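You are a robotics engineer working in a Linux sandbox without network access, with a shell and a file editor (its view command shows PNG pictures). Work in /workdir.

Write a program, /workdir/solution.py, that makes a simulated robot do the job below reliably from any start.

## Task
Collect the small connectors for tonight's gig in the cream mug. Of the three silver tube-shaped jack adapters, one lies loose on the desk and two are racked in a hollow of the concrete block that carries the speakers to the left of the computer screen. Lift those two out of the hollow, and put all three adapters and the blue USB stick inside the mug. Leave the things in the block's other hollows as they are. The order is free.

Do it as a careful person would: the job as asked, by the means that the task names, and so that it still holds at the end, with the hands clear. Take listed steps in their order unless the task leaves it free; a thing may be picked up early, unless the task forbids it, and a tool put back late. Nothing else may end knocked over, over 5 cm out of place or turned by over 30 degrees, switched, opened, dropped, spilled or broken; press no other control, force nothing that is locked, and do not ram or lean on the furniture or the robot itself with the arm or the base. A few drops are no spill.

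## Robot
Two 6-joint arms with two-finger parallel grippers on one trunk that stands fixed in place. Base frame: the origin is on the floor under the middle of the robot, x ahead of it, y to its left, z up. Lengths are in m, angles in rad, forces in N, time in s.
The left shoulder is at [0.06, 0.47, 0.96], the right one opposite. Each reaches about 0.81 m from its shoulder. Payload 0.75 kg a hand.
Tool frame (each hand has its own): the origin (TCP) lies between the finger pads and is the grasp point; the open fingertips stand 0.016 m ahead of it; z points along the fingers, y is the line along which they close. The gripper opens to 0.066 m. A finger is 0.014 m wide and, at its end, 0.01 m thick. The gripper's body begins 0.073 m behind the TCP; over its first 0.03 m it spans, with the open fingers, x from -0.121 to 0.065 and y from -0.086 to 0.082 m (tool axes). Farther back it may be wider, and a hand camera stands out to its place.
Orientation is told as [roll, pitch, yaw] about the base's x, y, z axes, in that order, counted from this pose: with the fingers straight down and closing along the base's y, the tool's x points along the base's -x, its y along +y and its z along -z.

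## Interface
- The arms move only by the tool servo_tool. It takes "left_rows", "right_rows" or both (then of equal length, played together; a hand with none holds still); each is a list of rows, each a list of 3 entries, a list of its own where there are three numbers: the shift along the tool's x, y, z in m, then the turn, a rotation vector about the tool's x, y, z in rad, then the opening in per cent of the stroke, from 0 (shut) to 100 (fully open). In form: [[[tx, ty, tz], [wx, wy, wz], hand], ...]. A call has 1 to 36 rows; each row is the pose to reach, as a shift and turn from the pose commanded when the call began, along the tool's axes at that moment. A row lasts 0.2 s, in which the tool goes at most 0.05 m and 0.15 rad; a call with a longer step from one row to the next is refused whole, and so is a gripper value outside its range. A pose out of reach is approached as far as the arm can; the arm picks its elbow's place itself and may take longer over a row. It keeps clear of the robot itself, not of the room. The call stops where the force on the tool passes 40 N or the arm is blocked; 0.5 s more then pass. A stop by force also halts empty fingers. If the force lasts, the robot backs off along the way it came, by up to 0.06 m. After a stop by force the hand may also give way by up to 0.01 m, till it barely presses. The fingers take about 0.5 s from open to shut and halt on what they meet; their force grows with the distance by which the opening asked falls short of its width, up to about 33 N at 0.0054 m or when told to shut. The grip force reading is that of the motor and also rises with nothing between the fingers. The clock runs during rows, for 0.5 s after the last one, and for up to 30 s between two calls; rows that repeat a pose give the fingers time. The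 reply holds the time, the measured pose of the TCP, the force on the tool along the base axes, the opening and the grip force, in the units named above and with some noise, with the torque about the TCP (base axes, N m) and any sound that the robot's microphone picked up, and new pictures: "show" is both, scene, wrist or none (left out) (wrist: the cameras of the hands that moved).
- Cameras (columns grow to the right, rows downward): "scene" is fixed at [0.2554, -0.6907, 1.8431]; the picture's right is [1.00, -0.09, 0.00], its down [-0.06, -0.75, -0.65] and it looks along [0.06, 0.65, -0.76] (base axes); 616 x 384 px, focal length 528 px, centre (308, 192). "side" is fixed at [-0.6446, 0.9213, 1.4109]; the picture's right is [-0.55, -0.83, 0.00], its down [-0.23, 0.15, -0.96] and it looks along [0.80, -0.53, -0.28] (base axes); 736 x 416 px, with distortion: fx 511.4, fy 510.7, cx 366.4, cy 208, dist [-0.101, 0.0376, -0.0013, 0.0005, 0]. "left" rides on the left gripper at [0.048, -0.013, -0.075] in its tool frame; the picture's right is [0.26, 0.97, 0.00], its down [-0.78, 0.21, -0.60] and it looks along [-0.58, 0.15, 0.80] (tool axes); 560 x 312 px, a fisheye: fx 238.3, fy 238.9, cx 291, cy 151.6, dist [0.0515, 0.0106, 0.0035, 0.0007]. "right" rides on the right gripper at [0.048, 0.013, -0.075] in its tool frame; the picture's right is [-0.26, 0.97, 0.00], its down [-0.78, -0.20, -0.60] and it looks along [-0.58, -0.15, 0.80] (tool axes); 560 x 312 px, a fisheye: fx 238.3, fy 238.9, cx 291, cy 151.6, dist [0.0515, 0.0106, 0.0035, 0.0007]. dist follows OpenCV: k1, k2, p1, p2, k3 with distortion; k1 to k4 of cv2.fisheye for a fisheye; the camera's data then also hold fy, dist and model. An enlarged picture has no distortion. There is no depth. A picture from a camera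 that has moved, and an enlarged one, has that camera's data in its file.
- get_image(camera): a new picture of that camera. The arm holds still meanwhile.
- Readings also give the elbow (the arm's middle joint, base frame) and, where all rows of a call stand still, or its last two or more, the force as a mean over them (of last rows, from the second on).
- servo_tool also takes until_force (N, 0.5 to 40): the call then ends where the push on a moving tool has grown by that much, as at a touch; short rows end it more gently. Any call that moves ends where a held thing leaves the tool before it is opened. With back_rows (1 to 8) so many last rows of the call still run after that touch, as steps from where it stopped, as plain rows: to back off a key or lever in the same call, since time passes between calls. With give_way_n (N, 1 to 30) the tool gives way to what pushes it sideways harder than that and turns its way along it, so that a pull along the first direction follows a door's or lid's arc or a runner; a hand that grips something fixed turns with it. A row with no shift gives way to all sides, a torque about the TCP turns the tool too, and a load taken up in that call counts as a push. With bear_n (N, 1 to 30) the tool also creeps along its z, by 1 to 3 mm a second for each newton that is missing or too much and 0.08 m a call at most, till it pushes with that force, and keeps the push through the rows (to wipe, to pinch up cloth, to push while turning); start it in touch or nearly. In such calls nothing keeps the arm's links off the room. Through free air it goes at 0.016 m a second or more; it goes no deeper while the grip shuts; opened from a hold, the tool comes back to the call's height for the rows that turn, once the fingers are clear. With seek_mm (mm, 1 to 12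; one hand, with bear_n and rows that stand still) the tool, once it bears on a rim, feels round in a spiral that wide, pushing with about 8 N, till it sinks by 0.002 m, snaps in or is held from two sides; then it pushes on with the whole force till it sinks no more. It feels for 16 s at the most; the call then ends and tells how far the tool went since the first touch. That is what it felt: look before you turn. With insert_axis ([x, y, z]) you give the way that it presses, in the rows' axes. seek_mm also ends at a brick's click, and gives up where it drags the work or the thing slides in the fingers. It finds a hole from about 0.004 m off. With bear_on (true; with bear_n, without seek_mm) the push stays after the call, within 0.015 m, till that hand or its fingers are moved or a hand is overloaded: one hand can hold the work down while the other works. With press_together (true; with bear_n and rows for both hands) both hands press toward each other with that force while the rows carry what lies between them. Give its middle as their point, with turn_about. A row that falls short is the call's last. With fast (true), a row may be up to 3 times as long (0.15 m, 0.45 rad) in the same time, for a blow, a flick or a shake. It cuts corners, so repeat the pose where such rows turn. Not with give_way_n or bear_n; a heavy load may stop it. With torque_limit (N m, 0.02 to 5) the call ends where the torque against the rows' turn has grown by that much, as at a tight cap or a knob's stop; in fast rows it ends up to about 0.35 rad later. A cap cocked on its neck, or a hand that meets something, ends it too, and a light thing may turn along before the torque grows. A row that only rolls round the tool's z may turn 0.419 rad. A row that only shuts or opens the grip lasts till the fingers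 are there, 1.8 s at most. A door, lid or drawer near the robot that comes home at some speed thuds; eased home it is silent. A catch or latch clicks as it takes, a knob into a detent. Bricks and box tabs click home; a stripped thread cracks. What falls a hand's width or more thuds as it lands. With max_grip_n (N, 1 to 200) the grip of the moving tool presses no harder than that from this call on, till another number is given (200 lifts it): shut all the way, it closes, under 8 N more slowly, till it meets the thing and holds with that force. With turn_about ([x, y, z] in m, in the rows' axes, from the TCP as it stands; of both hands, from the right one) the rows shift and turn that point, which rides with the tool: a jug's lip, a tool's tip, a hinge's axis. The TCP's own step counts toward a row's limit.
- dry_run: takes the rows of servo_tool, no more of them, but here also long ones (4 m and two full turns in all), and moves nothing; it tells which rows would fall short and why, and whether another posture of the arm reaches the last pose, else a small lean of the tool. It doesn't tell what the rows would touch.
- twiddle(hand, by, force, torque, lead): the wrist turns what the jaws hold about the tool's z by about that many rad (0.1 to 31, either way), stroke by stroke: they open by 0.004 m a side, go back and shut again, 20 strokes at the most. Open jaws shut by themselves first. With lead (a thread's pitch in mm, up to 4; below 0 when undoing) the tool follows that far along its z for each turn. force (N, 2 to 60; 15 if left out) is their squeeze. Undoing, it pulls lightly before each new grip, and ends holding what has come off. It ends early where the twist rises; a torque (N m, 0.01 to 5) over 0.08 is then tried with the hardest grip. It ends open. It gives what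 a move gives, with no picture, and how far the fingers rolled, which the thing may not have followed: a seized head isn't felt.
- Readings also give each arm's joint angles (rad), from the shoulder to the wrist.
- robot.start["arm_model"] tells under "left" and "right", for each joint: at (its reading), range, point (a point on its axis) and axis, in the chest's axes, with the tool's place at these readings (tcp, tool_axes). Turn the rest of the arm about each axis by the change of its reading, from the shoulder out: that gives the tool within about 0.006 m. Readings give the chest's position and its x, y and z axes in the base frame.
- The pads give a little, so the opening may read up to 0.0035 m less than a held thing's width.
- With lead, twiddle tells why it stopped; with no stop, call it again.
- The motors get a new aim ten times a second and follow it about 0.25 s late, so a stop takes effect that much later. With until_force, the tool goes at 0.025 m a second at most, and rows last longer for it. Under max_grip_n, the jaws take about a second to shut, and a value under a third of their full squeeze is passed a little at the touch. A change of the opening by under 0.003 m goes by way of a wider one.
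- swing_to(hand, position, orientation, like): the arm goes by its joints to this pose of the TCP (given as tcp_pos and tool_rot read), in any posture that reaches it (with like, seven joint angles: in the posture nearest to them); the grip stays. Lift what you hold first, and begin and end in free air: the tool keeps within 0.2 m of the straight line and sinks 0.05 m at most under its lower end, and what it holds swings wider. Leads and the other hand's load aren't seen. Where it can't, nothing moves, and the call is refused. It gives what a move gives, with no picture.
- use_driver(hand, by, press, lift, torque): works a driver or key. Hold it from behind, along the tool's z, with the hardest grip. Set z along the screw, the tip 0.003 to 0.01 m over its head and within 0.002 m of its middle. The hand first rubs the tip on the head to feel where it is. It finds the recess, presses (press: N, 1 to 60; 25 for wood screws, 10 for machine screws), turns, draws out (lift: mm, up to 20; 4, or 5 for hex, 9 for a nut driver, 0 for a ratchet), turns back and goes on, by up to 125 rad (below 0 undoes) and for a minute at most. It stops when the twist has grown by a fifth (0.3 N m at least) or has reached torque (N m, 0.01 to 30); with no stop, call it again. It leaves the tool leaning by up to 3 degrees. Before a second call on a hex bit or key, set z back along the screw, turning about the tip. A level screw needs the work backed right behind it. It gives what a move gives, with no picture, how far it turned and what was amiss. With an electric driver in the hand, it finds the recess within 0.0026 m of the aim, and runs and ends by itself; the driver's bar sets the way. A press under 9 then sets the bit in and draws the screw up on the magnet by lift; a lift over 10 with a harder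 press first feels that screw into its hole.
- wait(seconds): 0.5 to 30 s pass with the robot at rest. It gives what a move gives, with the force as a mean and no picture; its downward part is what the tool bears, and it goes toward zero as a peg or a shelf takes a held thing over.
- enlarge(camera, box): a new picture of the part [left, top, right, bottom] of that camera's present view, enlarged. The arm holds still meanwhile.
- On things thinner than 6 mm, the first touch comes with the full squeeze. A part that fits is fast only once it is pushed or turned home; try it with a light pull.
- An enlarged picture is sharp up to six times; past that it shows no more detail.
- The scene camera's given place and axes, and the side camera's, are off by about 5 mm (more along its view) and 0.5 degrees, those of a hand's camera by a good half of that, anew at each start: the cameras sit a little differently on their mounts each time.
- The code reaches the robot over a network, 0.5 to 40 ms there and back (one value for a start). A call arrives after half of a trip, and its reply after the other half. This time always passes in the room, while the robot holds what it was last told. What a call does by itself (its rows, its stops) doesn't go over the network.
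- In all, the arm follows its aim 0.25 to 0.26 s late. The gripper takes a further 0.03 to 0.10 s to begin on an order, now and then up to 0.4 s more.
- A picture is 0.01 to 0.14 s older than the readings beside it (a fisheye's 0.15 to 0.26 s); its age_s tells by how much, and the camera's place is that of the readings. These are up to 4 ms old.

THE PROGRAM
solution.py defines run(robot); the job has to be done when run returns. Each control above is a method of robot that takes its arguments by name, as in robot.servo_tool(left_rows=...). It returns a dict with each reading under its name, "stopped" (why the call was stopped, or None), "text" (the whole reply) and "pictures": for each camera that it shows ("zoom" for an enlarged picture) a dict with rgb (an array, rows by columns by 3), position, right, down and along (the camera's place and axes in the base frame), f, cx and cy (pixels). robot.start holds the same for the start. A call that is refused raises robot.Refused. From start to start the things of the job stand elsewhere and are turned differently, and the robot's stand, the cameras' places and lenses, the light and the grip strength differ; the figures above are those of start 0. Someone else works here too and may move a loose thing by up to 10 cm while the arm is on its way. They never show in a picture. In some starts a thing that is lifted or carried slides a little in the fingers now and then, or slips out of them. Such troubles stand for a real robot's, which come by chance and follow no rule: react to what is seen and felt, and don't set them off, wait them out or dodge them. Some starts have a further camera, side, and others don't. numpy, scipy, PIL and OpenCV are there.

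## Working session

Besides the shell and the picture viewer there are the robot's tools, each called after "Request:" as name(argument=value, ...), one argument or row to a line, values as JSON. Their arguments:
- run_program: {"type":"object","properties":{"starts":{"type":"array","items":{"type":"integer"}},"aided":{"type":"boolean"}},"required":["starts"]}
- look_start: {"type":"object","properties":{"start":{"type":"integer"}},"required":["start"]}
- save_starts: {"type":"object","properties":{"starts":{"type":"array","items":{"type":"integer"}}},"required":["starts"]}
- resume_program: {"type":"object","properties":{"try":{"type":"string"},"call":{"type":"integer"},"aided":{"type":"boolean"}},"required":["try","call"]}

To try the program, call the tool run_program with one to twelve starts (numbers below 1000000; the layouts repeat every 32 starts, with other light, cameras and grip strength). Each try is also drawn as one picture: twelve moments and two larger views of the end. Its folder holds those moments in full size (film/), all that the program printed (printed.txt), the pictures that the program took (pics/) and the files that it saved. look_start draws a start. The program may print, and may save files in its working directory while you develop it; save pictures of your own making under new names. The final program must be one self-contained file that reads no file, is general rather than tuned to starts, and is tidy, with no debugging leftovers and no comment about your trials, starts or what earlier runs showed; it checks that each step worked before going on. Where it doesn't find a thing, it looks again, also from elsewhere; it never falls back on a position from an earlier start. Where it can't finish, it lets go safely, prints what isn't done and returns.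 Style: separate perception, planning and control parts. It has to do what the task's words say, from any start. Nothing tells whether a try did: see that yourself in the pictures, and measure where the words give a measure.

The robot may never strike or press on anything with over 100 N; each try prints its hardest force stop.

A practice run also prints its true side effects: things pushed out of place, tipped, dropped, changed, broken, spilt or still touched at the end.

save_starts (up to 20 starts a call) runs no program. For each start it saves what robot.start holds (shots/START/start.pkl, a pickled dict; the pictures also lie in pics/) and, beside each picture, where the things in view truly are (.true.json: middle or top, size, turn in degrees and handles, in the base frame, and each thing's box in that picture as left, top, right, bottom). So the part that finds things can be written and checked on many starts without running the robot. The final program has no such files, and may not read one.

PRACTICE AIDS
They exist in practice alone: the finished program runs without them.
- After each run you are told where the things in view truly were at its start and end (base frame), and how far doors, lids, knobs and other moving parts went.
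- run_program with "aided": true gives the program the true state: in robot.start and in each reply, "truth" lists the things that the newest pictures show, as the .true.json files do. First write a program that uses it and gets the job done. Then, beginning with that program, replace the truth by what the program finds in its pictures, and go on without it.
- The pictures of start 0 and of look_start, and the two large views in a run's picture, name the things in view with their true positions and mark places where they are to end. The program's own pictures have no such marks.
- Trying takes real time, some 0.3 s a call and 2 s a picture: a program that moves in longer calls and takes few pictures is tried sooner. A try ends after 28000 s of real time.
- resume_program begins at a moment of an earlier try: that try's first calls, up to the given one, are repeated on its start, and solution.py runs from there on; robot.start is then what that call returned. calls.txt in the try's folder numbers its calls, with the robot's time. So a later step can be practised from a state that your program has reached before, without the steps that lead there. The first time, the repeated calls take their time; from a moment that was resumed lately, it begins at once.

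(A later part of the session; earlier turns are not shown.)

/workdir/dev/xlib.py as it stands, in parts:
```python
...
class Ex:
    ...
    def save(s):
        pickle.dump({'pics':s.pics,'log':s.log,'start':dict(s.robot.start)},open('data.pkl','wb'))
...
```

Request:
run_program(
  starts=[374,375,376,377,378,379,380,381,382,383,384,385],
)

```text
start 374: the program ran to its end; ended at 391 s after 206 calls; force stops 0; side effects: none; picture: runs/081_start374/film.png
truly, at the start (base frame, m): mug middle [0.471, 0.029, 0.847], turned 159.0 degrees; jack adapter middle [0.714, 0.3, 1.0], turned -60.0 degrees; jack adapter middle [0.524, 0.18, 0.806], turned -90.0 degrees; usb stick middle [0.596, 0.12, 0.804], turned -90.0 degrees; ctrl key middle [0.49, -0.239, 0.807], slid to -0.0 (shut 0.0, open 0.002); piano g 2 key middle [0.442, -0.093, 0.73], turned to -0.0 degrees (shut 0.0, open 3.0); piano f 2 key middle [0.441, -0.069, 0.73], turned to -0.0 degrees (shut 0.0, open 3.0); piano a 2 key middle [0.442, -0.117, 0.73], turned to -0.0 degrees (shut 0.0, open 3.0); piano e 2 key middle [0.442, -0.047, 0.73], turned to -0.0 degrees (shut 0.0, open 3.0); fn key middle [0.489, -0.263, 0.807], slid to -0.0 (shut 0.0, open 0.002); piano b 2 key middle [0.441, -0.141, 0.73], turned to -0.0 degrees (shut 0.0, open 3.0); piano d 2 key middle [0.443, -0.022, 0.731], turned to -0.0 degrees (shut 0.0, open 3.0); shift key middle [0.508, -0.249, 0.809], slid to -0.0 (shut 0.0, open 0.002); piano c 3 key middle [0.442, -0.163, 0.73], turned to -0.0 degrees (shut 0.0, open 3.0); piano c 2 key middle [0.442, 0.002, 0.73], turned to -0.0 degrees (shut 0.0, open 3.0); piano d 3 key middle [0.443, -0.187, 0.731], turned to -0.0 degrees (shut 0.0, open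 3.0)
truly, at the end (base frame, m): mug middle [0.471, 0.029, 0.847], turned 159.0 degrees; jack adapter middle [0.491, 0.019, 0.812], turned -79.0 degrees; jack adapter middle [0.504, 0.022, 0.817], turned 20.0 degrees; usb stick middle [0.483, 0.026, 0.821], turned -116.0 degrees; recorder play button middle [0.618, 0.31, 0.875], slid to -0.0 (shut 0.0, open 0.002); recorder record button middle [0.622, 0.292, 0.875], slid to -0.0 (shut 0.0, open 0.002); recorder check button middle [0.614, 0.328, 0.875], slid to -0.0 (shut 0.0, open 0.002); recorder new button middle [0.61, 0.346, 0.875], slid to -0.0 (shut 0.0, open 0.002); recorder power button middle [0.606, 0.364, 0.875], slid to -0.0 (shut 0.0, open 0.002); portable recorder middle [0.638, 0.333, 0.848], turned -78.0 degrees; pocket tuner middle [0.761, 0.226, 1.013], turned -59.0 degrees; piano c 2 key middle [0.442, 0.002, 0.73], turned to -0.0 degrees (shut 0.0, open 3.0); right key middle [0.482, -0.549, 0.807], slid to -0.0 (shut 0.0, open 0.002); pad 0 key middle [0.481, -0.581, 0.807], slid to -0.0 (shut 0.0, open 0.002); down key middle [0.482, -0.53, 0.807], slid to -0.0 (shut 0.0, open 0.002); left key middle [0.483, -0.511, 0.807], slid to -0.0 (shut 0.0, open 0.002)
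truly, parts that move: ctrl key slides from 0 (shut) to 2 (open) mm: -0 at the start, -0 to -0 on the way, -0 at the end; piano g 2 key turns from 0 (shut) to 3 (open) degrees: -0 at the start, -0 to -0 on the way, -0 at the end; piano f 2 key turns from 0 (shut) to 3 (open) degrees: -0 at the start, -0 to -0 on the way, -0 at the end; piano a 2 key turns from 0 (shut) to 3 (open) degrees: -0 at the start, -0 to -0 on the way, -0 at the end; piano e 2 key turns from 0 (shut) to 3 (open) degrees: -0 at the start, -0 to -0 on the way, -0 at the end; fn key slides from 0 (shut) to 2 (open) mm: -0 at the start, -0 to -0 on the way, -0 at the end; piano b 2 key turns from 0 (shut) to 3 (open) degrees: -0 at the start, -0 to -0 on the way, -0 at the end; piano d 2 key turns from 0 (shut) to 3 (open) degrees: -0 at the start, -0 to -0 on the way, -0 at the end
A jack adapter is in the mug.
A jack adapter is in the mug.
A jack adapter is in the mug.
A USB stick is in the mug.
All four connectors are in the mug.

start 375: the program ran to its end; ended at 385 s after 205 calls; force stops 0; side effects: none; picture: runs/081_start375/film.png
truly, at the start (base frame, m): jack adapter middle [0.642, 0.283, 1.0], turned -58.0 degrees; mug middle [0.446, -0.023, 0.847], turned 128.0 degrees; jack adapter middle [0.664, 0.25, 1.0], turned -60.0 degrees; jack adapter middle [0.474, 0.13, 0.806], turned -90.0 degrees; usb stick middle [0.546, 0.07, 0.804], turned -90.0 degrees; ctrl key middle [0.44, -0.289, 0.807], slid to -0.0 (shut 0.0, open 0.002); piano f 2 key middle [0.391, -0.119, 0.73], turned to -0.0 degrees (shut 0.0, open 3.0); piano e 2 key middle [0.392, -0.097, 0.73], turned to -0.0 degrees (shut 0.0, open 3.0); piano g 2 key middle [0.392, -0.143, 0.73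], turned to -0.0 degrees (shut 0.0, open 3.0); piano d 2 key middle [0.393, -0.072, 0.731], turned to -0.0 degrees (shut 0.0, open 3.0); piano a 2 key middle [0.392, -0.167, 0.73], turned to -0.0 degrees (shut 0.0, open 3.0); piano c 2 key middle [0.392, -0.048, 0.73], turned to -0.0 degrees (shut 0.0, open 3.0); shift key middle [0.458, -0.299, 0.809], slid to -0.0 (shut 0.0, open 0.002); piano b 2 key middle [0.391, -0.191, 0.73], turned to -0.0 degrees (shut 0.0, open 3.0); piano c 3 key middle [0.392, -0.213, 0.73], turned to -0.0 degrees (shut 0.0, open 3.0); caps key middle [0.476, -0.295, 0.81], slid to -0.0 (shut 0.0, open 0.002)
truly, at the end (base frame, m): mug middle [0.446, -0.023, 0.847], turned 128.0 degrees; jack adapter middle [0.456, -0.049, 0.812], turned -80.0 degrees; jack adapter middle [0.462, -0.057, 0.831], turned 53.0 degrees; usb stick middle [0.453, -0.037, 0.82], turned 103.0 degrees; recorder new button middle [0.56, 0.296, 0.875], slid to -0.0 (shut 0.0, open 0.002); recorder power button middle [0.556, 0.314, 0.875], slid to -0.0 (shut 0.0, open 0.002); recorder check button middle [0.564, 0.278, 0.875], slid to -0.0 (shut 0.0, open 0.002); recorder play button middle [0.568, 0.26, 0.875], slid to -0.0 (shut 0.0, open 0.002); recorder record button middle [0.572, 0.242, 0.875], slid to -0.0 (shut 0.0, open 0.002); portable recorder middle [0.588, 0.283, 0.848], turned -78.0 degrees; pocket tuner middle [0.711, 0.176, 1.013], turned -59.0 degrees; left key middle [0.433, -0.561, 0.807], slid to -0.0 (shut 0.0, open 0.002); down key middle [0.432, -0.58, 0.807], slid to -0.0 (shut 0.0, open 0.002); ctrl key middle [0.433, -0.529, 0.807], slid to -0.0 (shut 0.0, open 0.002); right key middle [0.432, -0.599, 0.807], slid to -0.0 (shut 0.0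, open 0.002); menu key middle [0.434, -0.499, 0.807], slid to -0.0 (shut 0.0, open 0.002)
truly, parts that move: ctrl key slides from 0 (shut) to 2 (open) mm: -0 at the start, -0 to -0 on the way, -0 at the end; piano f 2 key turns from 0 (shut) to 3 (open) degrees: -0 at the start, -0 to -0 on the way, -0 at the end; piano e 2 key turns from 0 (shut) to 3 (open) degrees: -0 at the start, -0 to -0 on the way, -0 at the end; piano g 2 key turns from 0 (shut) to 3 (open) degrees: -0 at the start, -0 to -0 on the way, -0 at the end; piano d 2 key turns from 0 (shut) to 3 (open) degrees: -0 at the start, -0 to -0 on the way, -0 at the end; piano a 2 key turns from 0 (shut) to 3 (open) degrees: -0 at the start, -0 to -0 on the way, -0 at the end; piano c 2 key turns from 0 (shut) to 3 (open) degrees: -0 at the start, -0 to -0 on the way, -0 at the end; shift key slides from 0 (shut) to 2 (open) mm: -0 at the start, -0 to -0 on the way, -0 at the end
A jack adapter is in the mug.
A jack adapter is in the mug.
A jack adapter is in the mug.
A USB stick is in the mug.
All four connectors are in the mug.

start 376: the program ran to its end; ended at 418 s after 221 calls; force stops 0; side effects: none; picture: runs/081_start376/film.png
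truly, at the start (base frame, m): jack adapter middle [0.592, 0.233, 1.0], turned -58.0 degrees; mug middle [0.375, -0.115, 0.847], turned -18.0 degrees; jack adapter middle [0.614, 0.2, 1.0], turned -60.0 degrees; jack adapter middle [0.424, 0.08, 0.806], turned -90.0 degrees; usb stick middle [0.496, 0.02, 0.804], turned -90.0 degrees; floor lamp switch middle [0.535, 0.88, 0.991], turned to 24.0 degrees (shut 0.0, open 24.0); ctrl key middle [0.39, -0.339, 0.807], slid to -0.0 (shut 0.0, open 0.002); fn key middle [0.389, -0.363, 0.807], slid to -0.0 (shut 0.0, open 0.002); shift key middle [0.408, -0.349, 0.809], slid to -0.0 (shut 0.0, open 0.002); caps key middle [0.426, -0.345, 0.81], slid to -0.0 (shut 0.0, open 0.002); alt key middle [0.389, -0.386, 0.807], slid to -0.0 (shut 0.0, open 0.002); z key middle [0.407, -0.379, 0.809], slid to -0.0 (shut 0.0, open 0.002); tab key middle [0.444, -0.343, 0.812], slid to -0.0 (shut 0.0, open 0.002); a key middle [0.425, -0.371, 0.81], slid to -0.0 (shut 0.0, open 0.002); q key middle [0.444, -0.366, 0.812], slid to -0.0 (shut 0.0, open 0.002); x key middle [0.406, -0.398, 0.809], slid to -0.0 (shut 0.0, open 0.002)
truly, at the end (base frame, m): jack adapter middle [0.364, -0.126, 0.812], turned -78.0 degrees; mug middle [0.375, -0.115, 0.847], turned -18.0 degrees; jack adapter middle [0.363, -0.1, 0.812], turned -134.0 degrees; jack adapter middle [0.369, -0.107, 0.818], turned -6.0 degrees; usb stick middle [0.35, -0.115, 0.825], turned -93.0 degrees; recorder power button middle [0.506, 0.264, 0.875], slid to -0.0 (shut 0.0, open 0.002); recorder new button middle [0.51, 0.246, 0.875], slid to -0.0 (shut 0.0, open 0.002); recorder check button middle [0.514, 0.228, 0.875], slid to -0.0 (shut 0.0, open 0.002);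 recorder play button middle [0.518, 0.21, 0.875], slid to -0.0 (shut 0.0, open 0.002); recorder record button middle [0.522, 0.192, 0.875], slid to -0.0 (shut 0.0, open 0.002); portable recorder middle [0.538, 0.233, 0.848], turned -78.0 degrees; pocket tuner middle [0.661, 0.126, 1.013], turned -59.0 degrees; menu key middle [0.384, -0.549, 0.807], slid to -0.0 (shut 0.0, open 0.002); ctrl key middle [0.384, -0.579, 0.807], slid to -0.0 (shut 0.0, open 0.002); alt key middle [0.385, -0.525, 0.807], slid to -0.0 (shut 0.0, open 0.002); left key middle [0.383, -0.611, 0.807], slid to -0.0 (shut 0.0, open 0.002)
truly, parts that move: floor lamp switch turns from 0 (shut) to 24 (open) degrees: 24 at the start, 24 to 24 on the way, 24 at the end; ctrl key slides from 0 (shut) to 2 (open) mm: -0 at the start, -0 to -0 on the way, -0 at the end; fn key slides from 0 (shut) to 2 (open) mm: -0 at the start, -0 to -0 on the way, -0 at the end; shift key slides from 0 (shut) to 2 (open) mm: -0 at the start, -0 to -0 on the way, -0 at the end; caps key slides from 0 (shut) to 2 (open) mm: -0 at the start, -0 to -0 on the way, -0 at the end; alt key slides from 0 (shut) to 2 (open) mm: -0 at the start, -0 to -0 on the way, -0 at the end; z key slides from 0 (shut) to 2 (open) mm: -0 at the start, -0 to -0 on the way, -0 at the end; tab key slides from 0 (shut) to 2 (open) mm: -0 at the start, -0 to -0 on the way, -0 at the end
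A jack adapter is in the mug.
A jack adapter is in the mug.
A jack adapter is in the mug.
A USB stick is in the mug.
All four connectors are in the mug.

start 377: the program ran to its end; ended at 438 s after 228 calls; force stops 0; side effects: none; picture: runs/081_start377/film.png
truly, at the start (base frame, m): jack adapter middle [0.692, 0.283, 1.0], turned -58.0 degrees; mug middle [0.48, -0.059, 0.847], turned 102.0 degrees; jack adapter middle [0.714, 0.25, 1.0], turned -60.0 degrees; jack adapter middle [0.524, 0.13, 0.806], turned -90.0 degrees; usb stick middle [0.596, 0.07, 0.804], turned -90.0 degrees; ctrl key middle [0.49, -0.289, 0.807], slid to -0.0 (shut 0.0, open 0.002); fn key middle [0.489, -0.313, 0.807], slid to -0.0 (shut 0.0, open 0.002); shift key middle [0.508, -0.299, 0.809], slid to -0.0 (shut 0.0, open 0.002); alt key middle [0.489, -0.336, 0.807], slid to -0.0 (shut 0.0, open 0.002); z key middle [0.507, -0.329, 0.809], slid to -0.0 (shut 0.0, open 0.002); caps key middle [0.526, -0.295, 0.81], slid to -0.0 (shut 0.0, open 0.002); x key middle [0.506, -0.348, 0.809], slid to -0.0 (shut 0.0, open 0.002); a key middle [0.525, -0.321, 0.81], slid to -0.0 (shut 0.0, open 0.002); tab key middle [0.544, -0.293, 0.812], slid to -0.0 (shut 0.0, open 0.002); s key middle [0.525, -0.339, 0.81], slid to -0.0 (shut 0.0, open 0.002); c key middle [0.506, -0.367, 0.809], slid to -0.0 (shut 0.0, open 0.002)
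truly, at the end (base frame, m): jack adapter middle [0.472, -0.062, 0.818], turned -26.0 degrees; mug middle [0.48, -0.06, 0.847], turned 102.0 degrees; jack adapter middle [0.484, -0.081, 0.812], turned 174.0 degrees; jack adapter middle [0.485, -0.095, 0.816], turned 100.0 degrees; usb stick middle [0.489, -0.083, 0.83], turned 31.0 degrees; recorder new button middle [0.61, 0.296, 0.875], slid to -0.0 (shut 0.0, open 0.002); recorder power button middle [0.606, 0.314, 0.875], slid to -0.0 (shut 0.0, open 0.002); recorder check button middle [0.614, 0.278, 0.875], slid to -0.0 (shut 0.0, open 0.002); recorder play button middle [0.618, 0.26, 0.875], slid to -0.0 (shut 0.0, open 0.002); recorder record button middle [0.622, 0.242, 0.875], slid to -0.0 (shut 0.0, open 0.002); portable recorder middle [0.638, 0.283, 0.848], turned -78.0 degrees; left key middle [0.483, -0.561, 0.807], slid to -0.0 (shut 0.0, open 0.002); down key middle [0.482, -0.58, 0.807], slid to -0.0 (shut 0.0, open 0.002); ctrl key middle [0.484, -0.529, 0.807], slid to -0.0 (shut 0.0, open 0.002); right key middle [0.482, -0.599, 0.807], slid to -0.0 (shut 0.0, open 0.002); pocket tuner middle [0.761, 0.176, 1.013], turned -59.0 degrees
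truly, parts that move: ctrl key slides from 0 (shut) to 2 (open) mm: -0 at the start, -0 to -0 on the way, -0 at the end; fn key slides from 0 (shut) to 2 (open) mm: -0 at the start, -0 to -0 on the way, -0 at the end; shift key slides from 0 (shut) to 2 (open) mm: -0 at the start, -0 to -0 on the way, -0 at the end; alt key slides from 0 (shut) to 2 (open) mm: -0 at the start, -0 to -0 on the way, -0 at the end; z key slides from 0 (shut) to 2 (open) mm: -0 at the start, -0 to -0 on the way, -0 at the end; caps key slides from 0 (shut) to 2 (open) mm: -0 at the start, -0 to -0 on the way, -0 at the end; x key slides from 0 (shut) to 2 (open) mm: -0 at the start, -0 to -0 on the way, -0 at the end; a key slides from 0 (shut) to 2 (open) mm: -0 at the start, -0 to -0 on the way, -0 at the end
A jack adapter is in the mug.
A jack adapter is in the mug.
A jack adapter is in the mug.
A USB stick is in the mug.
All four connectors are in the mug.

start 378: the program ran to its end; ended at 418 s after 225 calls; force stops 0; side effects: none; picture: runs/081_start378/film.png
truly, at the start (base frame, m): jack adapter middle [0.592, 0.283, 1.0], turned -58.0 degrees; mug middle [0.38, -0.001, 0.847], turned -156.0 degrees; jack adapter middle [0.614, 0.25, 1.0], turned -60.0 degrees; jack adapter middle [0.424, 0.13, 0.806], turned -90.0 degrees; usb stick middle [0.496, 0.07, 0.804], turned -90.0 degrees; interface link button middle [0.525, -0.129, 0.836], slid to -0.0 (shut 0.0, open 0.002); interface mute button middle [0.525, -0.164, 0.836], slid to -0.0 (shut 0.0, open 0.002); ctrl key middle [0.39, -0.289, 0.807], slid to -0.0 (shut 0.0, open 0.002); piano e 2 key middle [0.342, -0.096, 0.73], turned to -0.0 degrees (shut 0.0, open 3.0); piano d 2 key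 middle [0.343, -0.072, 0.731], turned to -0.0 degrees (shut 0.0, open 3.0); piano f 2 key middle [0.341, -0.119, 0.73], turned to -0.0 degrees (shut 0.0, open 3.0); piano c 2 key middle [0.342, -0.048, 0.73], turned to -0.0 degrees (shut 0.0, open 3.0); piano g 2 key middle [0.342, -0.142, 0.73], turned to -0.0 degrees (shut 0.0, open 3.0); shift key middle [0.408, -0.299, 0.809], slid to -0.0 (shut 0.0, open 0.002); interface cut button middle [0.556, -0.129, 0.842], slid to -0.0 (shut 0.0, open 0.002); fn key middle [0.389, -0.313, 0.807], slid to -0.0 (shut 0.0, open 0.002)
truly, at the end (base frame, m): jack adapter middle [0.399, -0.009, 0.813], turned -91.0 degrees; mug middle [0.38, -0.001, 0.847], turned -156.0 degrees; jack adapter middle [0.4, 0.022, 0.812], turned -101.0 degrees; usb stick middle [0.401, 0.01, 0.819], turned -93.0 degrees; recorder new button middle [0.51, 0.296, 0.875], slid to -0.0 (shut 0.0, open 0.002); recorder check button middle [0.514, 0.278, 0.875], slid to -0.0 (shut 0.0, open 0.002); recorder power button middle [0.506, 0.314, 0.875], slid to -0.0 (shut 0.0, open 0.002); recorder play button middle [0.518, 0.26, 0.875], slid to -0.0 (shut 0.0, open 0.002); recorder record button middle [0.522, 0.242, 0.875], slid to -0.0 (shut 0.0, open 0.002); portable recorder middle [0.538, 0.283, 0.848], turned -78.0 degrees; pocket tuner middle [0.661, 0.176, 1.013], turned -59.0 degrees; left key middle [0.383, -0.561, 0.807], slid to -0.0 (shut 0.0, open 0.002); down key middle [0.382, -0.58, 0.807], slid to -0.0 (shut 0.0, open 0.002); ctrl key middle [0.384, -0.529, 0.807], slid to -0.0 (shut 0.0, open 0.002); right key middle [0.382, -0.599, 0.807], slid to -0.0 (shut 0.0, open 0.002); menu key middle [0.384, -0.499, 0.807], slid to -0.0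 (shut 0.0, open 0.002)
truly, parts that move: interface link button slides from 0 (shut) to 2 (open) mm: -0 at the start, -0 to -0 on the way, -0 at the end; interface mute button slides from 0 (shut) to 2 (open) mm: -0 at the start, -0 to -0 on the way, -0 at the end; ctrl key slides from 0 (shut) to 2 (open) mm: -0 at the start, -0 to -0 on the way, -0 at the end; piano e 2 key turns from 0 (shut) to 3 (open) degrees: -0 at the start, -0 to -0 on the way, -0 at the end; piano d 2 key turns from 0 (shut) to 3 (open) degrees: -0 at the start, -0 to -0 on the way, -0 at the end; piano f 2 key turns from 0 (shut) to 3 (open) degrees: -0 at the start, -0 to -0 on the way, -0 at the end; piano c 2 key turns from 0 (shut) to 3 (open) degrees: -0 at the start, -0 to -0 on the way, -0 at the end; piano g 2 key turns from 0 (shut) to 3 (open) degrees: -0 at the start, -0 to -0 on the way, -0 at the end
A jack adapter is in the mug.
A jack adapter is in the mug.
A jack adapter is in the mug.
A USB stick is in the mug.
All four connectors are in the mug.

start 379: the program ran to its end; ended at 437 s after 232 calls; force stops 0; side effects: none; picture: runs/081_start379/film.png
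truly, at the start (base frame, m): jack adapter middle [0.642, 0.333, 1.0], turned -58.0 degrees; mug middle [0.447, 0.015, 0.847], turned 107.0 degrees; jack adapter middle [0.664, 0.3, 1.0], turned -60.0 degrees; jack adapter middle [0.474, 0.18, 0.806], turned -90.0 degrees; usb stick middle [0.546, 0.12, 0.804], turned -90.0 degrees; ctrl key middle [0.44, -0.239, 0.807], slid to -0.0 (shut 0.0, open 0.002); fn key middle [0.439, -0.263, 0.807], slid to -0.0 (shut 0.0, open 0.002); shift key middle [0.458, -0.249, 0.809], slid to -0.0 (shut 0.0, open 0.002); alt key middle [0.439, -0.286, 0.807], slid to -0.0 (shut 0.0, open 0.002); caps key middle [0.476, -0.245, 0.81], slid to -0.0 (shut 0.0, open 0.002); z key middle [0.457, -0.279, 0.809], slid to -0.0 (shut 0.0, open 0.002); piano a 2 key middle [0.392, -0.117, 0.73], turned to -0.0 degrees (shut 0.0, open 3.0); tab key middle [0.494, -0.243, 0.812], slid to -0.0 (shut 0.0, open 0.002); piano b 2 key middle [0.391, -0.14, 0.73], turned to -0.0 degrees (shut 0.0, open 3.0); a key middle [0.475, -0.271, 0.81], slid to -0.0 (shut 0.0, open 0.002); piano g 2 key middle [0.392, -0.092, 0.73], turned to -0.0 degrees (shut 0.0, open 3.0)
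truly, at the end (base frame, m): jack adapter middle [0.456, 0.013, 0.813], turned -94.0 degrees; mug middle [0.447, 0.015, 0.847], turned 107.0 degrees; jack adapter middle [0.445, 0.0, 0.813], turned -82.0 degrees; jack adapter middle [0.442, -0.016, 0.831], turned -112.0 degrees; usb stick middle [0.457, -0.007, 0.817], turned -157.0 degrees; recorder record button middle [0.572, 0.292, 0.875], slid to -0.0 (shut 0.0, open 0.002); recorder play button middle [0.568, 0.31, 0.875], slid to -0.0 (shut 0.0, open 0.002); recorder check button middle [0.564, 0.328, 0.875], slid to -0.0 (shut 0.0, open 0.002); recorder new button middle [0.56, 0.346, 0.875], slid to -0.0 (shut 0.0, open 0.002); recorder power button middle [0.556, 0.364, 0.875], slid to -0.0 (shut 0.0, open 0.002); portable recorder middle [0.588, 0.333, 0.848], turned -78.0 degrees; pocket tuner middle [0.711, 0.226, 1.013], turned -59.0 degrees; right key middle [0.432, -0.549, 0.807], slid to -0.0 (shut 0.0, open 0.002); pad 0 key middle [0.431, -0.581, 0.807], slid to -0.0 (shut 0.0, open 0.002); down key middle [0.432, -0.53, 0.807], slid to -0.0 (shut 0.0, open 0.002); left key middle [0.433, -0.511, 0.807], slid to -0.0 (shut 0.0, open 0.002)
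truly, parts that move: ctrl key slides from 0 (shut) to 2 (open) mm: -0 at the start, -0 to -0 on the way, -0 at the end; fn key slides from 0 (shut) to 2 (open) mm: -0 at the start, -0 to -0 on the way, -0 at the end; shift key slides from 0 (shut) to 2 (open) mm: -0 at the start, -0 to -0 on the way, -0 at the end; alt key slides from 0 (shut) to 2 (open) mm: -0 at the start, -0 to -0 on the way, -0 at the end; caps key slides from 0 (shut) to 2 (open) mm: -0 at the start, -0 to -0 on the way, -0 at the end; z key slides from 0 (shut) to 2 (open) mm: -0 at the start, -0 to -0 on the way, -0 at the end; piano a 2 key turns from 0 (shut) to 3 (open) degrees: -0 at the start, -0 to -0 on the way, -0 at the end; tab key slides from 0 (shut) to 2 (open) mm: -0 at the start, -0 to -0 on the way, -0 at the end
A jack adapter is in the mug.
A jack adapter is in the mug.
A jack adapter is in the mug.
A USB stick is in the mug.
All four connectors are in the mug.

start 380: the program ran to its end; ended at 436 s after 228 calls; force stops 0; side effects: none; picture: runs/081_start380/film.png
truly, at the start (base frame, m): jack adapter middle [0.642, 0.283, 1.0], turned -58.0 degrees; mug middle [0.456, -0.056, 0.847], turned 30.0 degrees; jack adapter middle [0.664, 0.25, 1.0], turned -60.0 degrees; jack adapter middle [0.474, 0.13, 0.806], turned -90.0 degrees; usb stick middle [0.546, 0.07, 0.804], turned -90.0 degrees; ctrl key middle [0.44, -0.289, 0.807], slid to -0.0 (shut 0.0, open 0.002); fn key middle [0.439, -0.313, 0.807], slid to -0.0 (shut 0.0, open 0.002); shift key middle [0.458, -0.299, 0.809], slid to -0.0 (shut 0.0, open 0.002); caps key middle [0.476, -0.295, 0.81], slid to -0.0 (shut 0.0, open 0.002); tab key middle [0.494, -0.293, 0.812],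 slid to -0.0 (shut 0.0, open 0.002); z key middle [0.457, -0.329, 0.809], slid to -0.0 (shut 0.0, open 0.002); a key middle [0.475, -0.321, 0.81], slid to -0.0 (shut 0.0, open 0.002); tick key middle [0.512, -0.289, 0.814], slid to -0.0 (shut 0.0, open 0.002); interface mute button middle [0.574, -0.165, 0.836], slid to -0.0 (shut 0.0, open 0.002); q key middle [0.493, -0.316, 0.812], slid to -0.0 (shut 0.0, open 0.002); interface link button middle [0.575, -0.129, 0.836], slid to -0.0 (shut 0.0, open 0.002)
truly, at the end (base frame, m): jack adapter middle [0.438, -0.058, 0.813], turned 115.0 degrees; mug middle [0.456, -0.056, 0.847], turned 30.0 degrees; jack adapter middle [0.439, -0.075, 0.812], turned 93.0 degrees; jack adapter middle [0.453, -0.073, 0.817], turned 143.0 degrees; usb stick middle [0.429, -0.071, 0.823], turned -162.0 degrees; recorder new button middle [0.56, 0.296, 0.875], slid to -0.0 (shut 0.0, open 0.002); recorder check button middle [0.564, 0.278, 0.875], slid to -0.0 (shut 0.0, open 0.002); recorder power button middle [0.556, 0.314, 0.875], slid to -0.0 (shut 0.0, open 0.002); recorder play button middle [0.568, 0.26, 0.875], slid to -0.0 (shut 0.0, open 0.002); recorder record button middle [0.572, 0.242, 0.875], slid to -0.0 (shut 0.0, open 0.002); portable recorder middle [0.588, 0.283, 0.848], turned -78.0 degrees; pocket tuner middle [0.711, 0.176, 1.013], turned -59.0 degrees; left key middle [0.433, -0.561, 0.807], slid to -0.0 (shut 0.0, open 0.002); ctrl key middle [0.433, -0.529, 0.807], slid to -0.0 (shut 0.0, open 0.002); down key middle [0.432, -0.58, 0.807], slid to -0.0 (shut 0.0, open 0.002); right key middle [0.432, -0.599, 0.807], slid to -0.0 (shut 0.0, open 0.002)
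truly, parts that move: ctrl key slides from 0 (shut) to 2 (open) mm: -0 at the start, -0 to -0 on the way, -0 at the end; fn key slides from 0 (shut) to 2 (open) mm: -0 at the start, -0 to -0 on the way, -0 at the end; shift key slides from 0 (shut) to 2 (open) mm: -0 at the start, -0 to -0 on the way, -0 at the end; caps key slides from 0 (shut) to 2 (open) mm: -0 at the start, -0 to -0 on the way, -0 at the end; tab key slides from 0 (shut) to 2 (open) mm: -0 at the start, -0 to -0 on the way, -0 at the end; z key slides from 0 (shut) to 2 (open) mm: -0 at the start, -0 to -0 on the way, -0 at the end; a key slides from 0 (shut) to 2 (open) mm: -0 at the start, -0 to -0 on the way, -0 at the end; tick key slides from 0 (shut) to 2 (open) mm: -0 at the start, -0 to -0 on the way, -0 at the end
A jack adapter is in the mug.
A jack adapter is in the mug.
A jack adapter is in the mug.
A USB stick is in the mug.
All four connectors are in the mug.

start 381: the program ran to its end; ended at 802 s after 427 calls; force stops 0; side effects: none; picture: runs/081_start381/film.png
truly, at the start (base frame, m): jack adapter middle [0.642, 0.283, 1.0], turned -58.0 degrees; mug middle [0.419, 0.01, 0.847], turned 29.0 degrees; jack adapter middle [0.664, 0.25, 1.0], turned -60.0 degrees; jack adapter middle [0.474, 0.13, 0.806], turned -90.0 degrees; usb stick middle [0.546, 0.07, 0.804], turned -90.0 degrees; floor lamp switch middle [0.585, 0.93, 0.991], turned to 24.0 degrees (shut 0.0, open 24.0); piano e 2 key middle [0.392, -0.097, 0.73], turned to -0.0 degrees (shut 0.0, open 3.0); piano f 2 key middle [0.391, -0.119, 0.73], turned to -0.0 degrees (shut 0.0, open 3.0); piano d 2 key middle [0.393, -0.072, 0.731], turned to -0.0 degrees (shut 0.0, open 3.0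); piano g 2 key middle [0.392, -0.143, 0.73], turned to -0.0 degrees (shut 0.0, open 3.0); piano c 2 key middle [0.392, -0.048, 0.73], turned to -0.0 degrees (shut 0.0, open 3.0); piano a 2 key middle [0.392, -0.167, 0.73], turned to -0.0 degrees (shut 0.0, open 3.0); piano b 2 key middle [0.391, -0.191, 0.73], turned to -0.0 degrees (shut 0.0, open 3.0); shift key middle [0.458, -0.299, 0.809], slid to -0.0 (shut 0.0, open 0.002); piano c 3 key middle [0.392, -0.213, 0.73], turned to -0.0 degrees (shut 0.0, open 3.0); interface link button middle [0.575, -0.129, 0.836], slid to -0.0 (shut 0.0, open 0.002)
truly, at the end (base frame, m): jack adapter middle [0.416, 0.015, 0.813], turned 54.0 degrees; mug middle [0.419, 0.01, 0.847], turned 29.0 degrees; jack adapter middle [0.4, -0.009, 0.813], turned -127.0 degrees; jack adapter middle [0.411, 0.003, 0.813], turned -121.0 degrees; usb stick middle [0.405, 0.0, 0.823], turned -123.0 degrees; recorder new button middle [0.56, 0.296, 0.875], slid to -0.0 (shut 0.0, open 0.002); recorder power button middle [0.556, 0.314, 0.875], slid to -0.0 (shut 0.0, open 0.002); recorder check button middle [0.564, 0.278, 0.875], slid to -0.0 (shut 0.0, open 0.002); recorder play button middle [0.568, 0.26, 0.875], slid to -0.0 (shut 0.0, open 0.002); recorder record button middle [0.572, 0.242, 0.875], slid to -0.0 (shut 0.0, open 0.002); portable recorder middle [0.588, 0.283, 0.848], turned -78.0 degrees; pocket tuner middle [0.711, 0.176, 1.013], turned -59.0 degrees; left key middle [0.433, -0.561, 0.807], slid to -0.0 (shut 0.0, open 0.002); down key middle [0.432, -0.58, 0.807], slid to -0.0 (shut 0.0, open 0.002); ctrl key middle [0.433, -0.529, 0.807], slid to -0.0 (shut 0.0, open 0.002); right key middle [0.432, -0.599, 0.807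], slid to -0.0 (shut 0.0, open 0.002)
truly, parts that move: floor lamp switch turns from 0 (shut) to 24 (open) degrees: 24 at the start, 24 to 24 on the way, 24 at the end; piano e 2 key turns from 0 (shut) to 3 (open) degrees: -0 at the start, -0 to -0 on the way, -0 at the end; piano f 2 key turns from 0 (shut) to 3 (open) degrees: -0 at the start, -0 to -0 on the way, -0 at the end; piano d 2 key turns from 0 (shut) to 3 (open) degrees: -0 at the start, -0 to -0 on the way, -0 at the end; piano g 2 key turns from 0 (shut) to 3 (open) degrees: -0 at the start, -0 to -0 on the way, -0 at the end; piano c 2 key turns from 0 (shut) to 3 (open) degrees: -0 at the start, -0 to -0 on the way, -0 at the end; piano a 2 key turns from 0 (shut) to 3 (open) degrees: -0 at the start, -0 to -0 on the way, -0 at the end; piano b 2 key turns from 0 (shut) to 3 (open) degrees: -0 at the start, -0 to -0 on the way, -0 at the end
A jack adapter is in the mug.
A jack adapter is in the mug.
A jack adapter is in the mug.
Setback: the fingers did not get round the USB stick
A USB stick is in the mug.
All four connectors are in the mug.

start 382: the program ran to its end; ended at 699 s after 373 calls; force stops 0; side effects: none; picture: runs/081_start382/film.png
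truly, at the start (base frame, m): jack adapter middle [0.592, 0.283, 1.0], turned -58.0 degrees; mug middle [0.355, -0.003, 0.847], turned 172.0 degrees; jack adapter middle [0.614, 0.25, 1.0], turned -60.0 degrees; jack adapter middle [0.424, 0.13, 0.806], turned -90.0 degrees; usb stick middle [0.496, 0.07, 0.804], turned -90.0 degrees; interface link button middle [0.525, -0.129, 0.836], slid to -0.0 (shut 0.0, open 0.002); ctrl key middle [0.39, -0.289, 0.807], slid to -0.0 (shut 0.0, open 0.002); interface mute button middle [0.525, -0.164, 0.836], slid to -0.0 (shut 0.0, open 0.002); piano e 2 key middle [0.342, -0.096, 0.73], turned to -0.0 degrees (shut 0.0, open 3.0); piano f 2 key middle [0.341, -0.119, 0.73], turned to -0.0 degrees (shut 0.0, open 3.0); piano d 2 key middle [0.343, -0.072, 0.731], turned to -0.0 degrees (shut 0.0, open 3.0); piano g 2 key middle [0.342, -0.142, 0.73], turned to -0.0 degrees (shut 0.0, open 3.0); piano c 2 key middle [0.342, -0.048, 0.73], turned to -0.0 degrees (shut 0.0, open 3.0); shift key middle [0.408, -0.299, 0.809], slid to -0.0 (shut 0.0, open 0.002); piano a 2 key middle [0.342, -0.167, 0.73], turned to -0.0 degrees (shut 0.0, open 3.0); fn key middle [0.389, -0.313, 0.807], slid to -0.0 (shut 0.0, open 0.002)
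truly, at the end (base frame, m): jack adapter middle [0.374, -0.017, 0.812], turned -59.0 degrees; mug middle [0.355, -0.003, 0.847], turned 172.0 degrees; jack adapter middle [0.379, -0.001, 0.813], turned -53.0 degrees; usb stick middle [0.369, 0.0, 0.822], turned -90.0 degrees; recorder new button middle [0.51, 0.296, 0.875], slid to -0.0 (shut 0.0, open 0.002); recorder check button middle [0.514, 0.278, 0.875], slid to -0.0 (shut 0.0, open 0.002); recorder power button middle [0.506, 0.314, 0.875], slid to -0.0 (shut 0.0, open 0.002); recorder play button middle [0.518, 0.26, 0.875], slid to -0.0 (shut 0.0, open 0.002); recorder record button middle [0.522, 0.242, 0.875], slid to -0.0 (shut 0.0, open 0.002); portable recorder middle [0.538, 0.283, 0.848], turned -78.0 degrees; pocket tuner middle [0.661, 0.176, 1.013], turned -59.0 degrees; left key middle [0.383, -0.561, 0.807], slid to -0.0 (shut 0.0, open 0.002); down key middle [0.382, -0.58, 0.807], slid to -0.0 (shut 0.0, open 0.002); ctrl key middle [0.384, -0.529, 0.807], slid to -0.0 (shut 0.0, open 0.002); right key middle [0.382, -0.599, 0.807], slid to -0.0 (shut 0.0, open 0.002); menu key middle [0.384, -0.499, 0.807], slid to -0.0 (shut 0.0, open 0.002)
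truly, parts that move: interface link button slides from 0 (shut) to 2 (open) mm: -0 at the start, -0 to -0 on the way, -0 at the end; ctrl key slides from 0 (shut) to 2 (open) mm: -0 at the start, -0 to -0 on the way, -0 at the end; interface mute button slides from 0 (shut) to 2 (open) mm: -0 at the start, -0 to -0 on the way, -0 at the end; piano e 2 key turns from 0 (shut) to 3 (open) degrees: -0 at the start, -0 to -0 on the way, -0 at the end; piano f 2 key turns from 0 (shut) to 3 (open) degrees: -0 at the start, -0 to -0 on the way, -0 at the end; piano d 2 key turns from 0 (shut) to 3 (open) degrees: -0 at the start, -0 to -0 on the way, -0 at the end; piano g 2 key turns from 0 (shut) to 3 (open) degrees: -0 at the start, -0 to -0 on the way, -0 at the end; piano c 2 key turns from 0 (shut) to 3 (open) degrees: -0 at the start, -0 to -0 on the way, -0 at the end
A jack adapter is in the mug.
Setback: the shim is not where it was
A jack adapter is in the mug.
A jack adapter is in the mug.
A USB stick is in the mug.
All four connectors are in the mug.

start 383: the program ran to its end; ended at 768 s after 398 calls; force stops 0; side effects: none; picture: runs/081_start383/film.png
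truly, at the start (base frame, m): jack adapter middle [0.642, 0.383, 1.0], turned -58.0 degrees; mug middle [0.409, -0.005, 0.847], turned -67.0 degrees; jack adapter middle [0.664, 0.35, 1.0], turned -60.0 degrees; jack adapter middle [0.474, 0.23, 0.806], turned -90.0 degrees; usb stick middle [0.546, 0.17, 0.804], turned -90.0 degrees; ctrl key middle [0.44, -0.189, 0.807], slid to -0.0 (shut 0.0, open 0.002); fn key middle [0.439, -0.213, 0.807], slid to -0.0 (shut 0.0, open 0.002); shift key middle [0.458, -0.199, 0.809], slid to -0.0 (shut 0.0, open 0.002); alt key middle [0.439, -0.236, 0.807], slid to -0.0 (shut 0.0, open 0.002); caps key middle [0.476, -0.195, 0.81], slid to -0.0 (shut 0.0, open 0.002); z key middle [0.457, -0.229, 0.809], slid to -0.0 (shut 0.0, open 0.002); a key middle [0.475, -0.221, 0.81], slid to -0.0 (shut 0.0, open 0.002); tab key middle [0.494, -0.193, 0.812], slid to -0.0 (shut 0.0, open 0.002); x key middle [0.456, -0.248, 0.809], slid to -0.0 (shut 0.0, open 0.002); s key middle [0.475, -0.239, 0.81], slid to -0.0 (shut 0.0, open 0.002); q key middle [0.493, -0.216, 0.812], slid to -0.0 (shut 0.0, open 0.002)
truly, at the end (base frame, m): jack adapter middle [0.396, 0.017, 0.813], turned -17.0 degrees; mug middle [0.409, -0.005, 0.847], turned -67.0 degrees; jack adapter middle [0.703, 0.388, 1.0], turned -60.0 degrees; jack adapter middle [0.407, 0.014, 0.831], turned 168.0 degrees; usb stick middle [0.4, 0.028, 0.826], turned -86.0 degrees; recorder record button middle [0.572, 0.342, 0.875], slid to -0.0 (shut 0.0, open 0.002); recorder play button middle [0.568, 0.36, 0.875], slid to -0.0 (shut 0.0, open 0.002); recorder check button middle [0.564, 0.378, 0.875], slid to -0.0 (shut 0.0, open 0.002); recorder new button middle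 [0.56, 0.396, 0.875], slid to -0.0 (shut 0.0, open 0.002); recorder power button middle [0.556, 0.414, 0.875], slid to -0.0 (shut 0.0, open 0.002); portable recorder middle [0.588, 0.383, 0.848], turned -78.0 degrees; pocket tuner middle [0.711, 0.276, 1.013], turned -59.0 degrees; piano c 2 key middle [0.392, 0.052, 0.73], turned to -0.0 degrees (shut 0.0, open 3.0); pad dot key middle [0.43, -0.559, 0.807], slid to -0.0 (shut 0.0, open 0.002); piano d 2 key middle [0.393, 0.028, 0.731], turned to -0.0 degrees (shut 0.0, open 3.0); enter key middle [0.43, -0.578, 0.807], slid to -0.0 (shut 0.0, open 0.002)
truly, parts that move: ctrl key slides from 0 (shut) to 2 (open) mm: -0 at the start, -0 to -0 on the way, -0 at the end; fn key slides from 0 (shut) to 2 (open) mm: -0 at the start, -0 to -0 on the way, -0 at the end; shift key slides from 0 (shut) to 2 (open) mm: -0 at the start, -0 to -0 on the way, -0 at the end; alt key slides from 0 (shut) to 2 (open) mm: -0 at the start, -0 to -0 on the way, -0 at the end; caps key slides from 0 (shut) to 2 (open) mm: -0 at the start, -0 to -0 on the way, -0 at the end; z key slides from 0 (shut) to 2 (open) mm: -0 at the start, -0 to -0 on the way, -0 at the end; a key slides from 0 (shut) to 2 (open) mm: -0 at the start, -0 to -0 on the way, -0 at the end; tab key slides from 0 (shut) to 2 (open) mm: -0 at the start, -0 to -0 on the way, -0 at the end
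Setback: the fingers did not get the jack adapter
A jack adapter is in the mug.
Setback: the shim is not where it was
Setback: the shim is not where it was
Setback: the shim is not where it was
Setback: the shim is not where it was
Setback: the shim is not where it was
Setback: the mug is not where it was
A jack adapter is in the mug.
A USB stick is in the mug.
Not seen to go into the mug: 1 x jack adapter.
Still in the hollow, out of the fingers' reach: 1 x jack adapter.

start 384: the program ran to its end; ended at 384 s after 209 calls; force stops 0; side effects: none; picture: runs/081_start384/film.png
truly, at the start (base frame, m): jack adapter middle [0.592, 0.283, 1.0], turned -58.0 degrees; mug middle [0.379, -0.068, 0.847], turned -79.0 degrees; jack adapter middle [0.614, 0.25, 1.0], turned -60.0 degrees; jack adapter middle [0.424, 0.13, 0.806], turned -90.0 degrees; usb stick middle [0.496, 0.07, 0.804], turned -90.0 degrees; floor lamp switch middle [0.535, 0.93, 0.991], turned to 24.0 degrees (shut 0.0, open 24.0); ctrl key middle [0.39, -0.289, 0.807], slid to -0.0 (shut 0.0, open 0.002); shift key middle [0.408, -0.299, 0.809], slid to -0.0 (shut 0.0, open 0.002); fn key middle [0.389, -0.313, 0.807], slid to -0.0 (shut 0.0, open 0.002); caps key middle [0.426, -0.295, 0.81], slid to -0.0 (shut 0.0, open 0.002); piano f 2 key middle [0.341, -0.119, 0.73], turned to -0.0 degrees (shut 0.0, open 3.0); piano g 2 key middle [0.342, -0.143, 0.73], turned to -0.0 degrees (shut 0.0, open 3.0); piano e 2 key middle [0.342, -0.096, 0.73], turned to -0.0 degrees (shut 0.0, open 3.0); interface link button middle [0.525, -0.129, 0.836], slid to -0.0 (shut 0.0, open 0.002); piano a 2 key middle [0.342, -0.167, 0.73], turned to -0.0 degrees (shut 0.0, open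 3.0); interface mute button middle [0.524, -0.165, 0.836], slid to -0.0 (shut 0.0, open 0.002)
truly, at the end (base frame, m): jack adapter middle [0.369, -0.049, 0.812], turned 114.0 degrees; mug middle [0.379, -0.068, 0.847], turned -79.0 degrees; jack adapter middle [0.378, -0.035, 0.813], turned 78.0 degrees; jack adapter middle [0.368, -0.053, 0.818], turned 18.0 degrees; usb stick middle [0.385, -0.047, 0.82], turned -124.0 degrees; recorder new button middle [0.51, 0.296, 0.875], slid to -0.0 (shut 0.0, open 0.002); recorder check button middle [0.514, 0.278, 0.875], slid to -0.0 (shut 0.0, open 0.002); recorder power button middle [0.506, 0.314, 0.875], slid to -0.0 (shut 0.0, open 0.002); recorder play button middle [0.518, 0.26, 0.875], slid to -0.0 (shut 0.0, open 0.002); recorder record button middle [0.522, 0.242, 0.875], slid to -0.0 (shut 0.0, open 0.002); portable recorder middle [0.538, 0.283, 0.848], turned -78.0 degrees; pocket tuner middle [0.661, 0.176, 1.013], turned -59.0 degrees; left key middle [0.383, -0.561, 0.807], slid to -0.0 (shut 0.0, open 0.002); ctrl key middle [0.383, -0.529, 0.807], slid to -0.0 (shut 0.0, open 0.002); down key middle [0.382, -0.58, 0.807], slid to -0.0 (shut 0.0, open 0.002); right key middle [0.382, -0.599, 0.807], slid to -0.0 (shut 0.0, open 0.002)
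truly, parts that move: floor lamp switch turns from 0 (shut) to 24 (open) degrees: 24 at the start, 24 to 24 on the way, 24 at the end; ctrl key slides from 0 (shut) to 2 (open) mm: -0 at the start, -0 to -0 on the way, -0 at the end; shift key slides from 0 (shut) to 2 (open) mm: -0 at the start, -0 to -0 on the way, -0 at the end; fn key slides from 0 (shut) to 2 (open) mm: -0 at the start, -0 to -0 on the way, -0 at the end; caps key slides from 0 (shut) to 2 (open) mm: -0 at the start, -0 to -0 on the way, -0 at the end; piano f 2 key turns from 0 (shut) to 3 (open) degrees: -0 at the start, -0 to -0 on the way, -0 at the end; piano g 2 key turns from 0 (shut) to 3 (open) degrees: -0 at the start, -0 to -0 on the way, -0 at the end; piano e 2 key turns from 0 (shut) to 3 (open) degrees: -0 at the start, -0 to -0 on the way, -0 at the end
A jack adapter is in the mug.
A jack adapter is in the mug.
A jack adapter is in the mug.
A USB stick is in the mug.
All four connectors are in the mug.

start 385: the program ran to its end; ended at 822 s after 383 calls; force stops 0; side effects: none; picture: runs/081_start385/film.png
truly, at the start (base frame, m): jack adapter middle [0.692, 0.283, 1.0], turned -58.0 degrees; mug middle [0.464, 0.033, 0.847], turned -85.0 degrees; jack adapter middle [0.714, 0.25, 1.0], turned -60.0 degrees; jack adapter middle [0.524, 0.13, 0.806], turned -90.0 degrees; usb stick middle [0.596, 0.07, 0.804], turned -90.0 degrees; piano e 2 key middle [0.442, -0.096, 0.73], turned to -0.0 degrees (shut 0.0, open 3.0); piano f 2 key middle [0.441, -0.119, 0.73], turned to -0.0 degrees (shut 0.0, open 3.0); piano d 2 key middle [0.443, -0.072, 0.731], turned to -0.0 degrees (shut 0.0, open 3.0); piano g 2 key middle [0.442, -0.142, 0.73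], turned to -0.0 degrees (shut 0.0, open 3.0); piano c 2 key middle [0.442, -0.048, 0.73], turned to -0.0 degrees (shut 0.0, open 3.0); piano a 2 key middle [0.442, -0.167, 0.73], turned to -0.0 degrees (shut 0.0, open 3.0); ctrl key middle [0.49, -0.289, 0.807], slid to -0.0 (shut 0.0, open 0.002); floor lamp switch middle [0.635, 0.93, 0.991], turned to 24.0 degrees (shut 0.0, open 24.0); piano b 2 key middle [0.441, -0.19, 0.73], turned to -0.0 degrees (shut 0.0, open 3.0); piano c 3 key middle [0.442, -0.213, 0.73], turned to -0.0 degrees (shut 0.0, open 3.0); fn key middle [0.489, -0.313, 0.807], slid to -0.0 (shut 0.0, open 0.002)
truly, at the end (base frame, m): jack adapter middle [0.47, 0.041, 0.813], turned 113.0 degrees; mug middle [0.464, 0.036, 0.847], turned -88.0 degrees; jack adapter middle [0.469, 0.062, 0.813], turned -103.0 degrees; jack adapter middle [0.612, 0.171, 0.806], turned -75.0 degrees; usb stick middle [0.468, 0.035, 0.829], turned -168.0 degrees; recorder power button middle [0.606, 0.314, 0.875], slid to -0.0 (shut 0.0, open 0.002); recorder new button middle [0.61, 0.296, 0.875], slid to -0.0 (shut 0.0, open 0.002); recorder check button middle [0.614, 0.278, 0.875], slid to -0.0 (shut 0.0, open 0.002); recorder play button middle [0.618, 0.26, 0.875], slid to -0.0 (shut 0.0, open 0.002); recorder record button middle [0.622, 0.242, 0.875], slid to -0.0 (shut 0.0, open 0.002); portable recorder middle [0.638, 0.283, 0.848], turned -78.0 degrees; pocket tuner middle [0.761, 0.176, 1.013], turned -59.0 degrees; left key middle [0.483, -0.561, 0.807], slid to -0.0 (shut 0.0, open 0.002); down key middle [0.482, -0.58, 0.807], slid to -0.0 (shut 0.0, open 0.002); ctrl key middle [0.484, -0.529, 0.807], slid to -0.0 (shut 0.0, open 0.002);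 right key middle [0.482, -0.599, 0.807], slid to -0.0 (shut 0.0, open 0.002)
truly, parts that move: piano e 2 key turns from 0 (shut) to 3 (open) degrees: -0 at the start, -0 to -0 on the way, -0 at the end; piano f 2 key turns from 0 (shut) to 3 (open) degrees: -0 at the start, -0 to -0 on the way, -0 at the end; piano d 2 key turns from 0 (shut) to 3 (open) degrees: -0 at the start, -0 to -0 on the way, -0 at the end; piano g 2 key turns from 0 (shut) to 3 (open) degrees: -0 at the start, -0 to -0 on the way, -0 at the end; piano c 2 key turns from 0 (shut) to 3 (open) degrees: -0 at the start, -0 to -0 on the way, -0 at the end; piano a 2 key turns from 0 (shut) to 3 (open) degrees: -0 at the start, -0 to -0 on the way, -0 at the end; ctrl key slides from 0 (shut) to 2 (open) mm: -0 at the start, -0 to -0 on the way, -0 at the end; floor lamp switch turns from 0 (shut) to 24 (open) degrees: 24 at the start, 24 to 24 on the way, 24 at the end
A jack adapter is in the mug.
A jack adapter is in the mug.
Setback: the jack adapter is not where it was
A USB stick is in the mug.
Not seen to go into the mug: 1 x jack adapter.
```

```bash
cd /workdir; cat > tmp/grid.py <<'E'
import sys,glob
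from PIL import Image, ImageDraw
run,lo,hi=sys.argv[1],int(sys.argv[2]),int(sys.argv[3]); W=int(sys.argv[4]) if len(sys.argv)>4 else 320; H=W*312//560; n=1600//W
fs=[(int(f.split('/')[-1].split('_')[0]),f) for f in glob.glob(f'/workdir/runs/{run}/pics/*.png')]
fs=sorted(x for x in fs if lo<=x[0]<=hi)
im=Image.new('RGB',(W*n,H*((len(fs)+n-1)//n)))
for k,(i,f) in enumerate(fs):
    a=Image.open(f).convert('RGB'); a.thumbnail((W,H)); ImageDraw.Draw(a).text((3,3),f'{i} '+f.split('_')[-1][0],fill=(0,255,0)); im.paste(a,((k%n)*W,(k//n)*H))
im.save('/workdir/tmp/z.png'); print(len(fs))
E
ls runs/081_start385/pics/*.png | sed 's/.*\///;s/.png//' | tr '\n' ' '; echo; ls runs/081_start383/pics/*.png | sed 's/.*\///;s/.png//' | tr '\n' ' '; python tmp/grid.py 081_start385 130 215
```

```text
000_left 000_right 000_scene 000_side 010_left 011_zoom 014_zoom 018_left 022_left 025_left 027_left 031_left 032_zoom 036_left 037_zoom 039_left 040_zoom 047_left 051_left 056_left 061_left 068_left 081_left 085_left 095_left 099_left 100_zoom 102_left 103_zoom 106_left 107_zoom 114_left 119_left 124_left 127_left 136_left 139_left 150_left 154_left 155_zoom 157_left 158_zoom 160_left 161_zoom 167_left 168_zoom 171_left 174_left 178_left 183_left 184_zoom 188_left 189_zoom 192_left 196_left 199_left 203_left 208_left 209_zoom 213_left 214_zoom 219_left 220_zoom 223_left 224_zoom 228_left 231_left 235_left 238_left 242_left 243_zoom 247_left 252_left 259_left 264_left 266_left 269_left 273_left 287_left 294_left 300_left 303_left 316_left 318_left 321_left 322_zoom 324_left 325_zoom 328_left 329_zoom 334_left 335_zoom 339_left 340_zoom 343_left 347_left 350_left 353_left 357_left 358_zoom 361_left 363_left 366_left 367_zoom 369_left 370_zoom 372_left 373_zoom 378_left 379_zoom 382_left 383_zoom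 386_left 389_left 393_left 396_left 399_left 400_zoom 404_left 408_left 414_left 424_left 427_left 430_left 
000_left 000_right 000_scene 000_side 010_left 011_zoom 013_zoom 017_left 022_left 025_left 028_left 031_left 032_zoom 035_left 036_zoom 038_left 039_zoom 046_left 052_left 054_left 064_left 068_left 069_zoom 071_left 072_zoom 075_left 076_zoom 080_left 084_left 091_left 094_left 104_left 108_left 117_left 121_left 122_zoom 124_left 125_zoom 128_left 129_zoom 137_right 140_right 141_zoom 161_right 162_zoom 181_right 182_zoom 185_right 186_zoom 190_right 209_left 210_zoom 218_left 219_zoom 227_left 228_zoom 237_left 238_zoom 247_left 248_zoom 268_right 269_zoom 275_left 278_left 279_zoom 282_left 283_zoom 285_left 286_zoom 291_left 292_zoom 294_left 297_left 300_left 311_left 321_left 326_left 328_left 330_left 333_left 337_left 347_left 351_left 352_zoom 354_left 357_left 360_left 372_left 379_left 384_left 388_left 398_left 400_left 404_left 405_zoom 407_left 408_zoom 410_left 411_zoom 415_left 418_left 420_left 424_left 425_zoom 427_left 428_zoom 430_left 431_zoom 435_left 438_left 441_left 443_left 26
```

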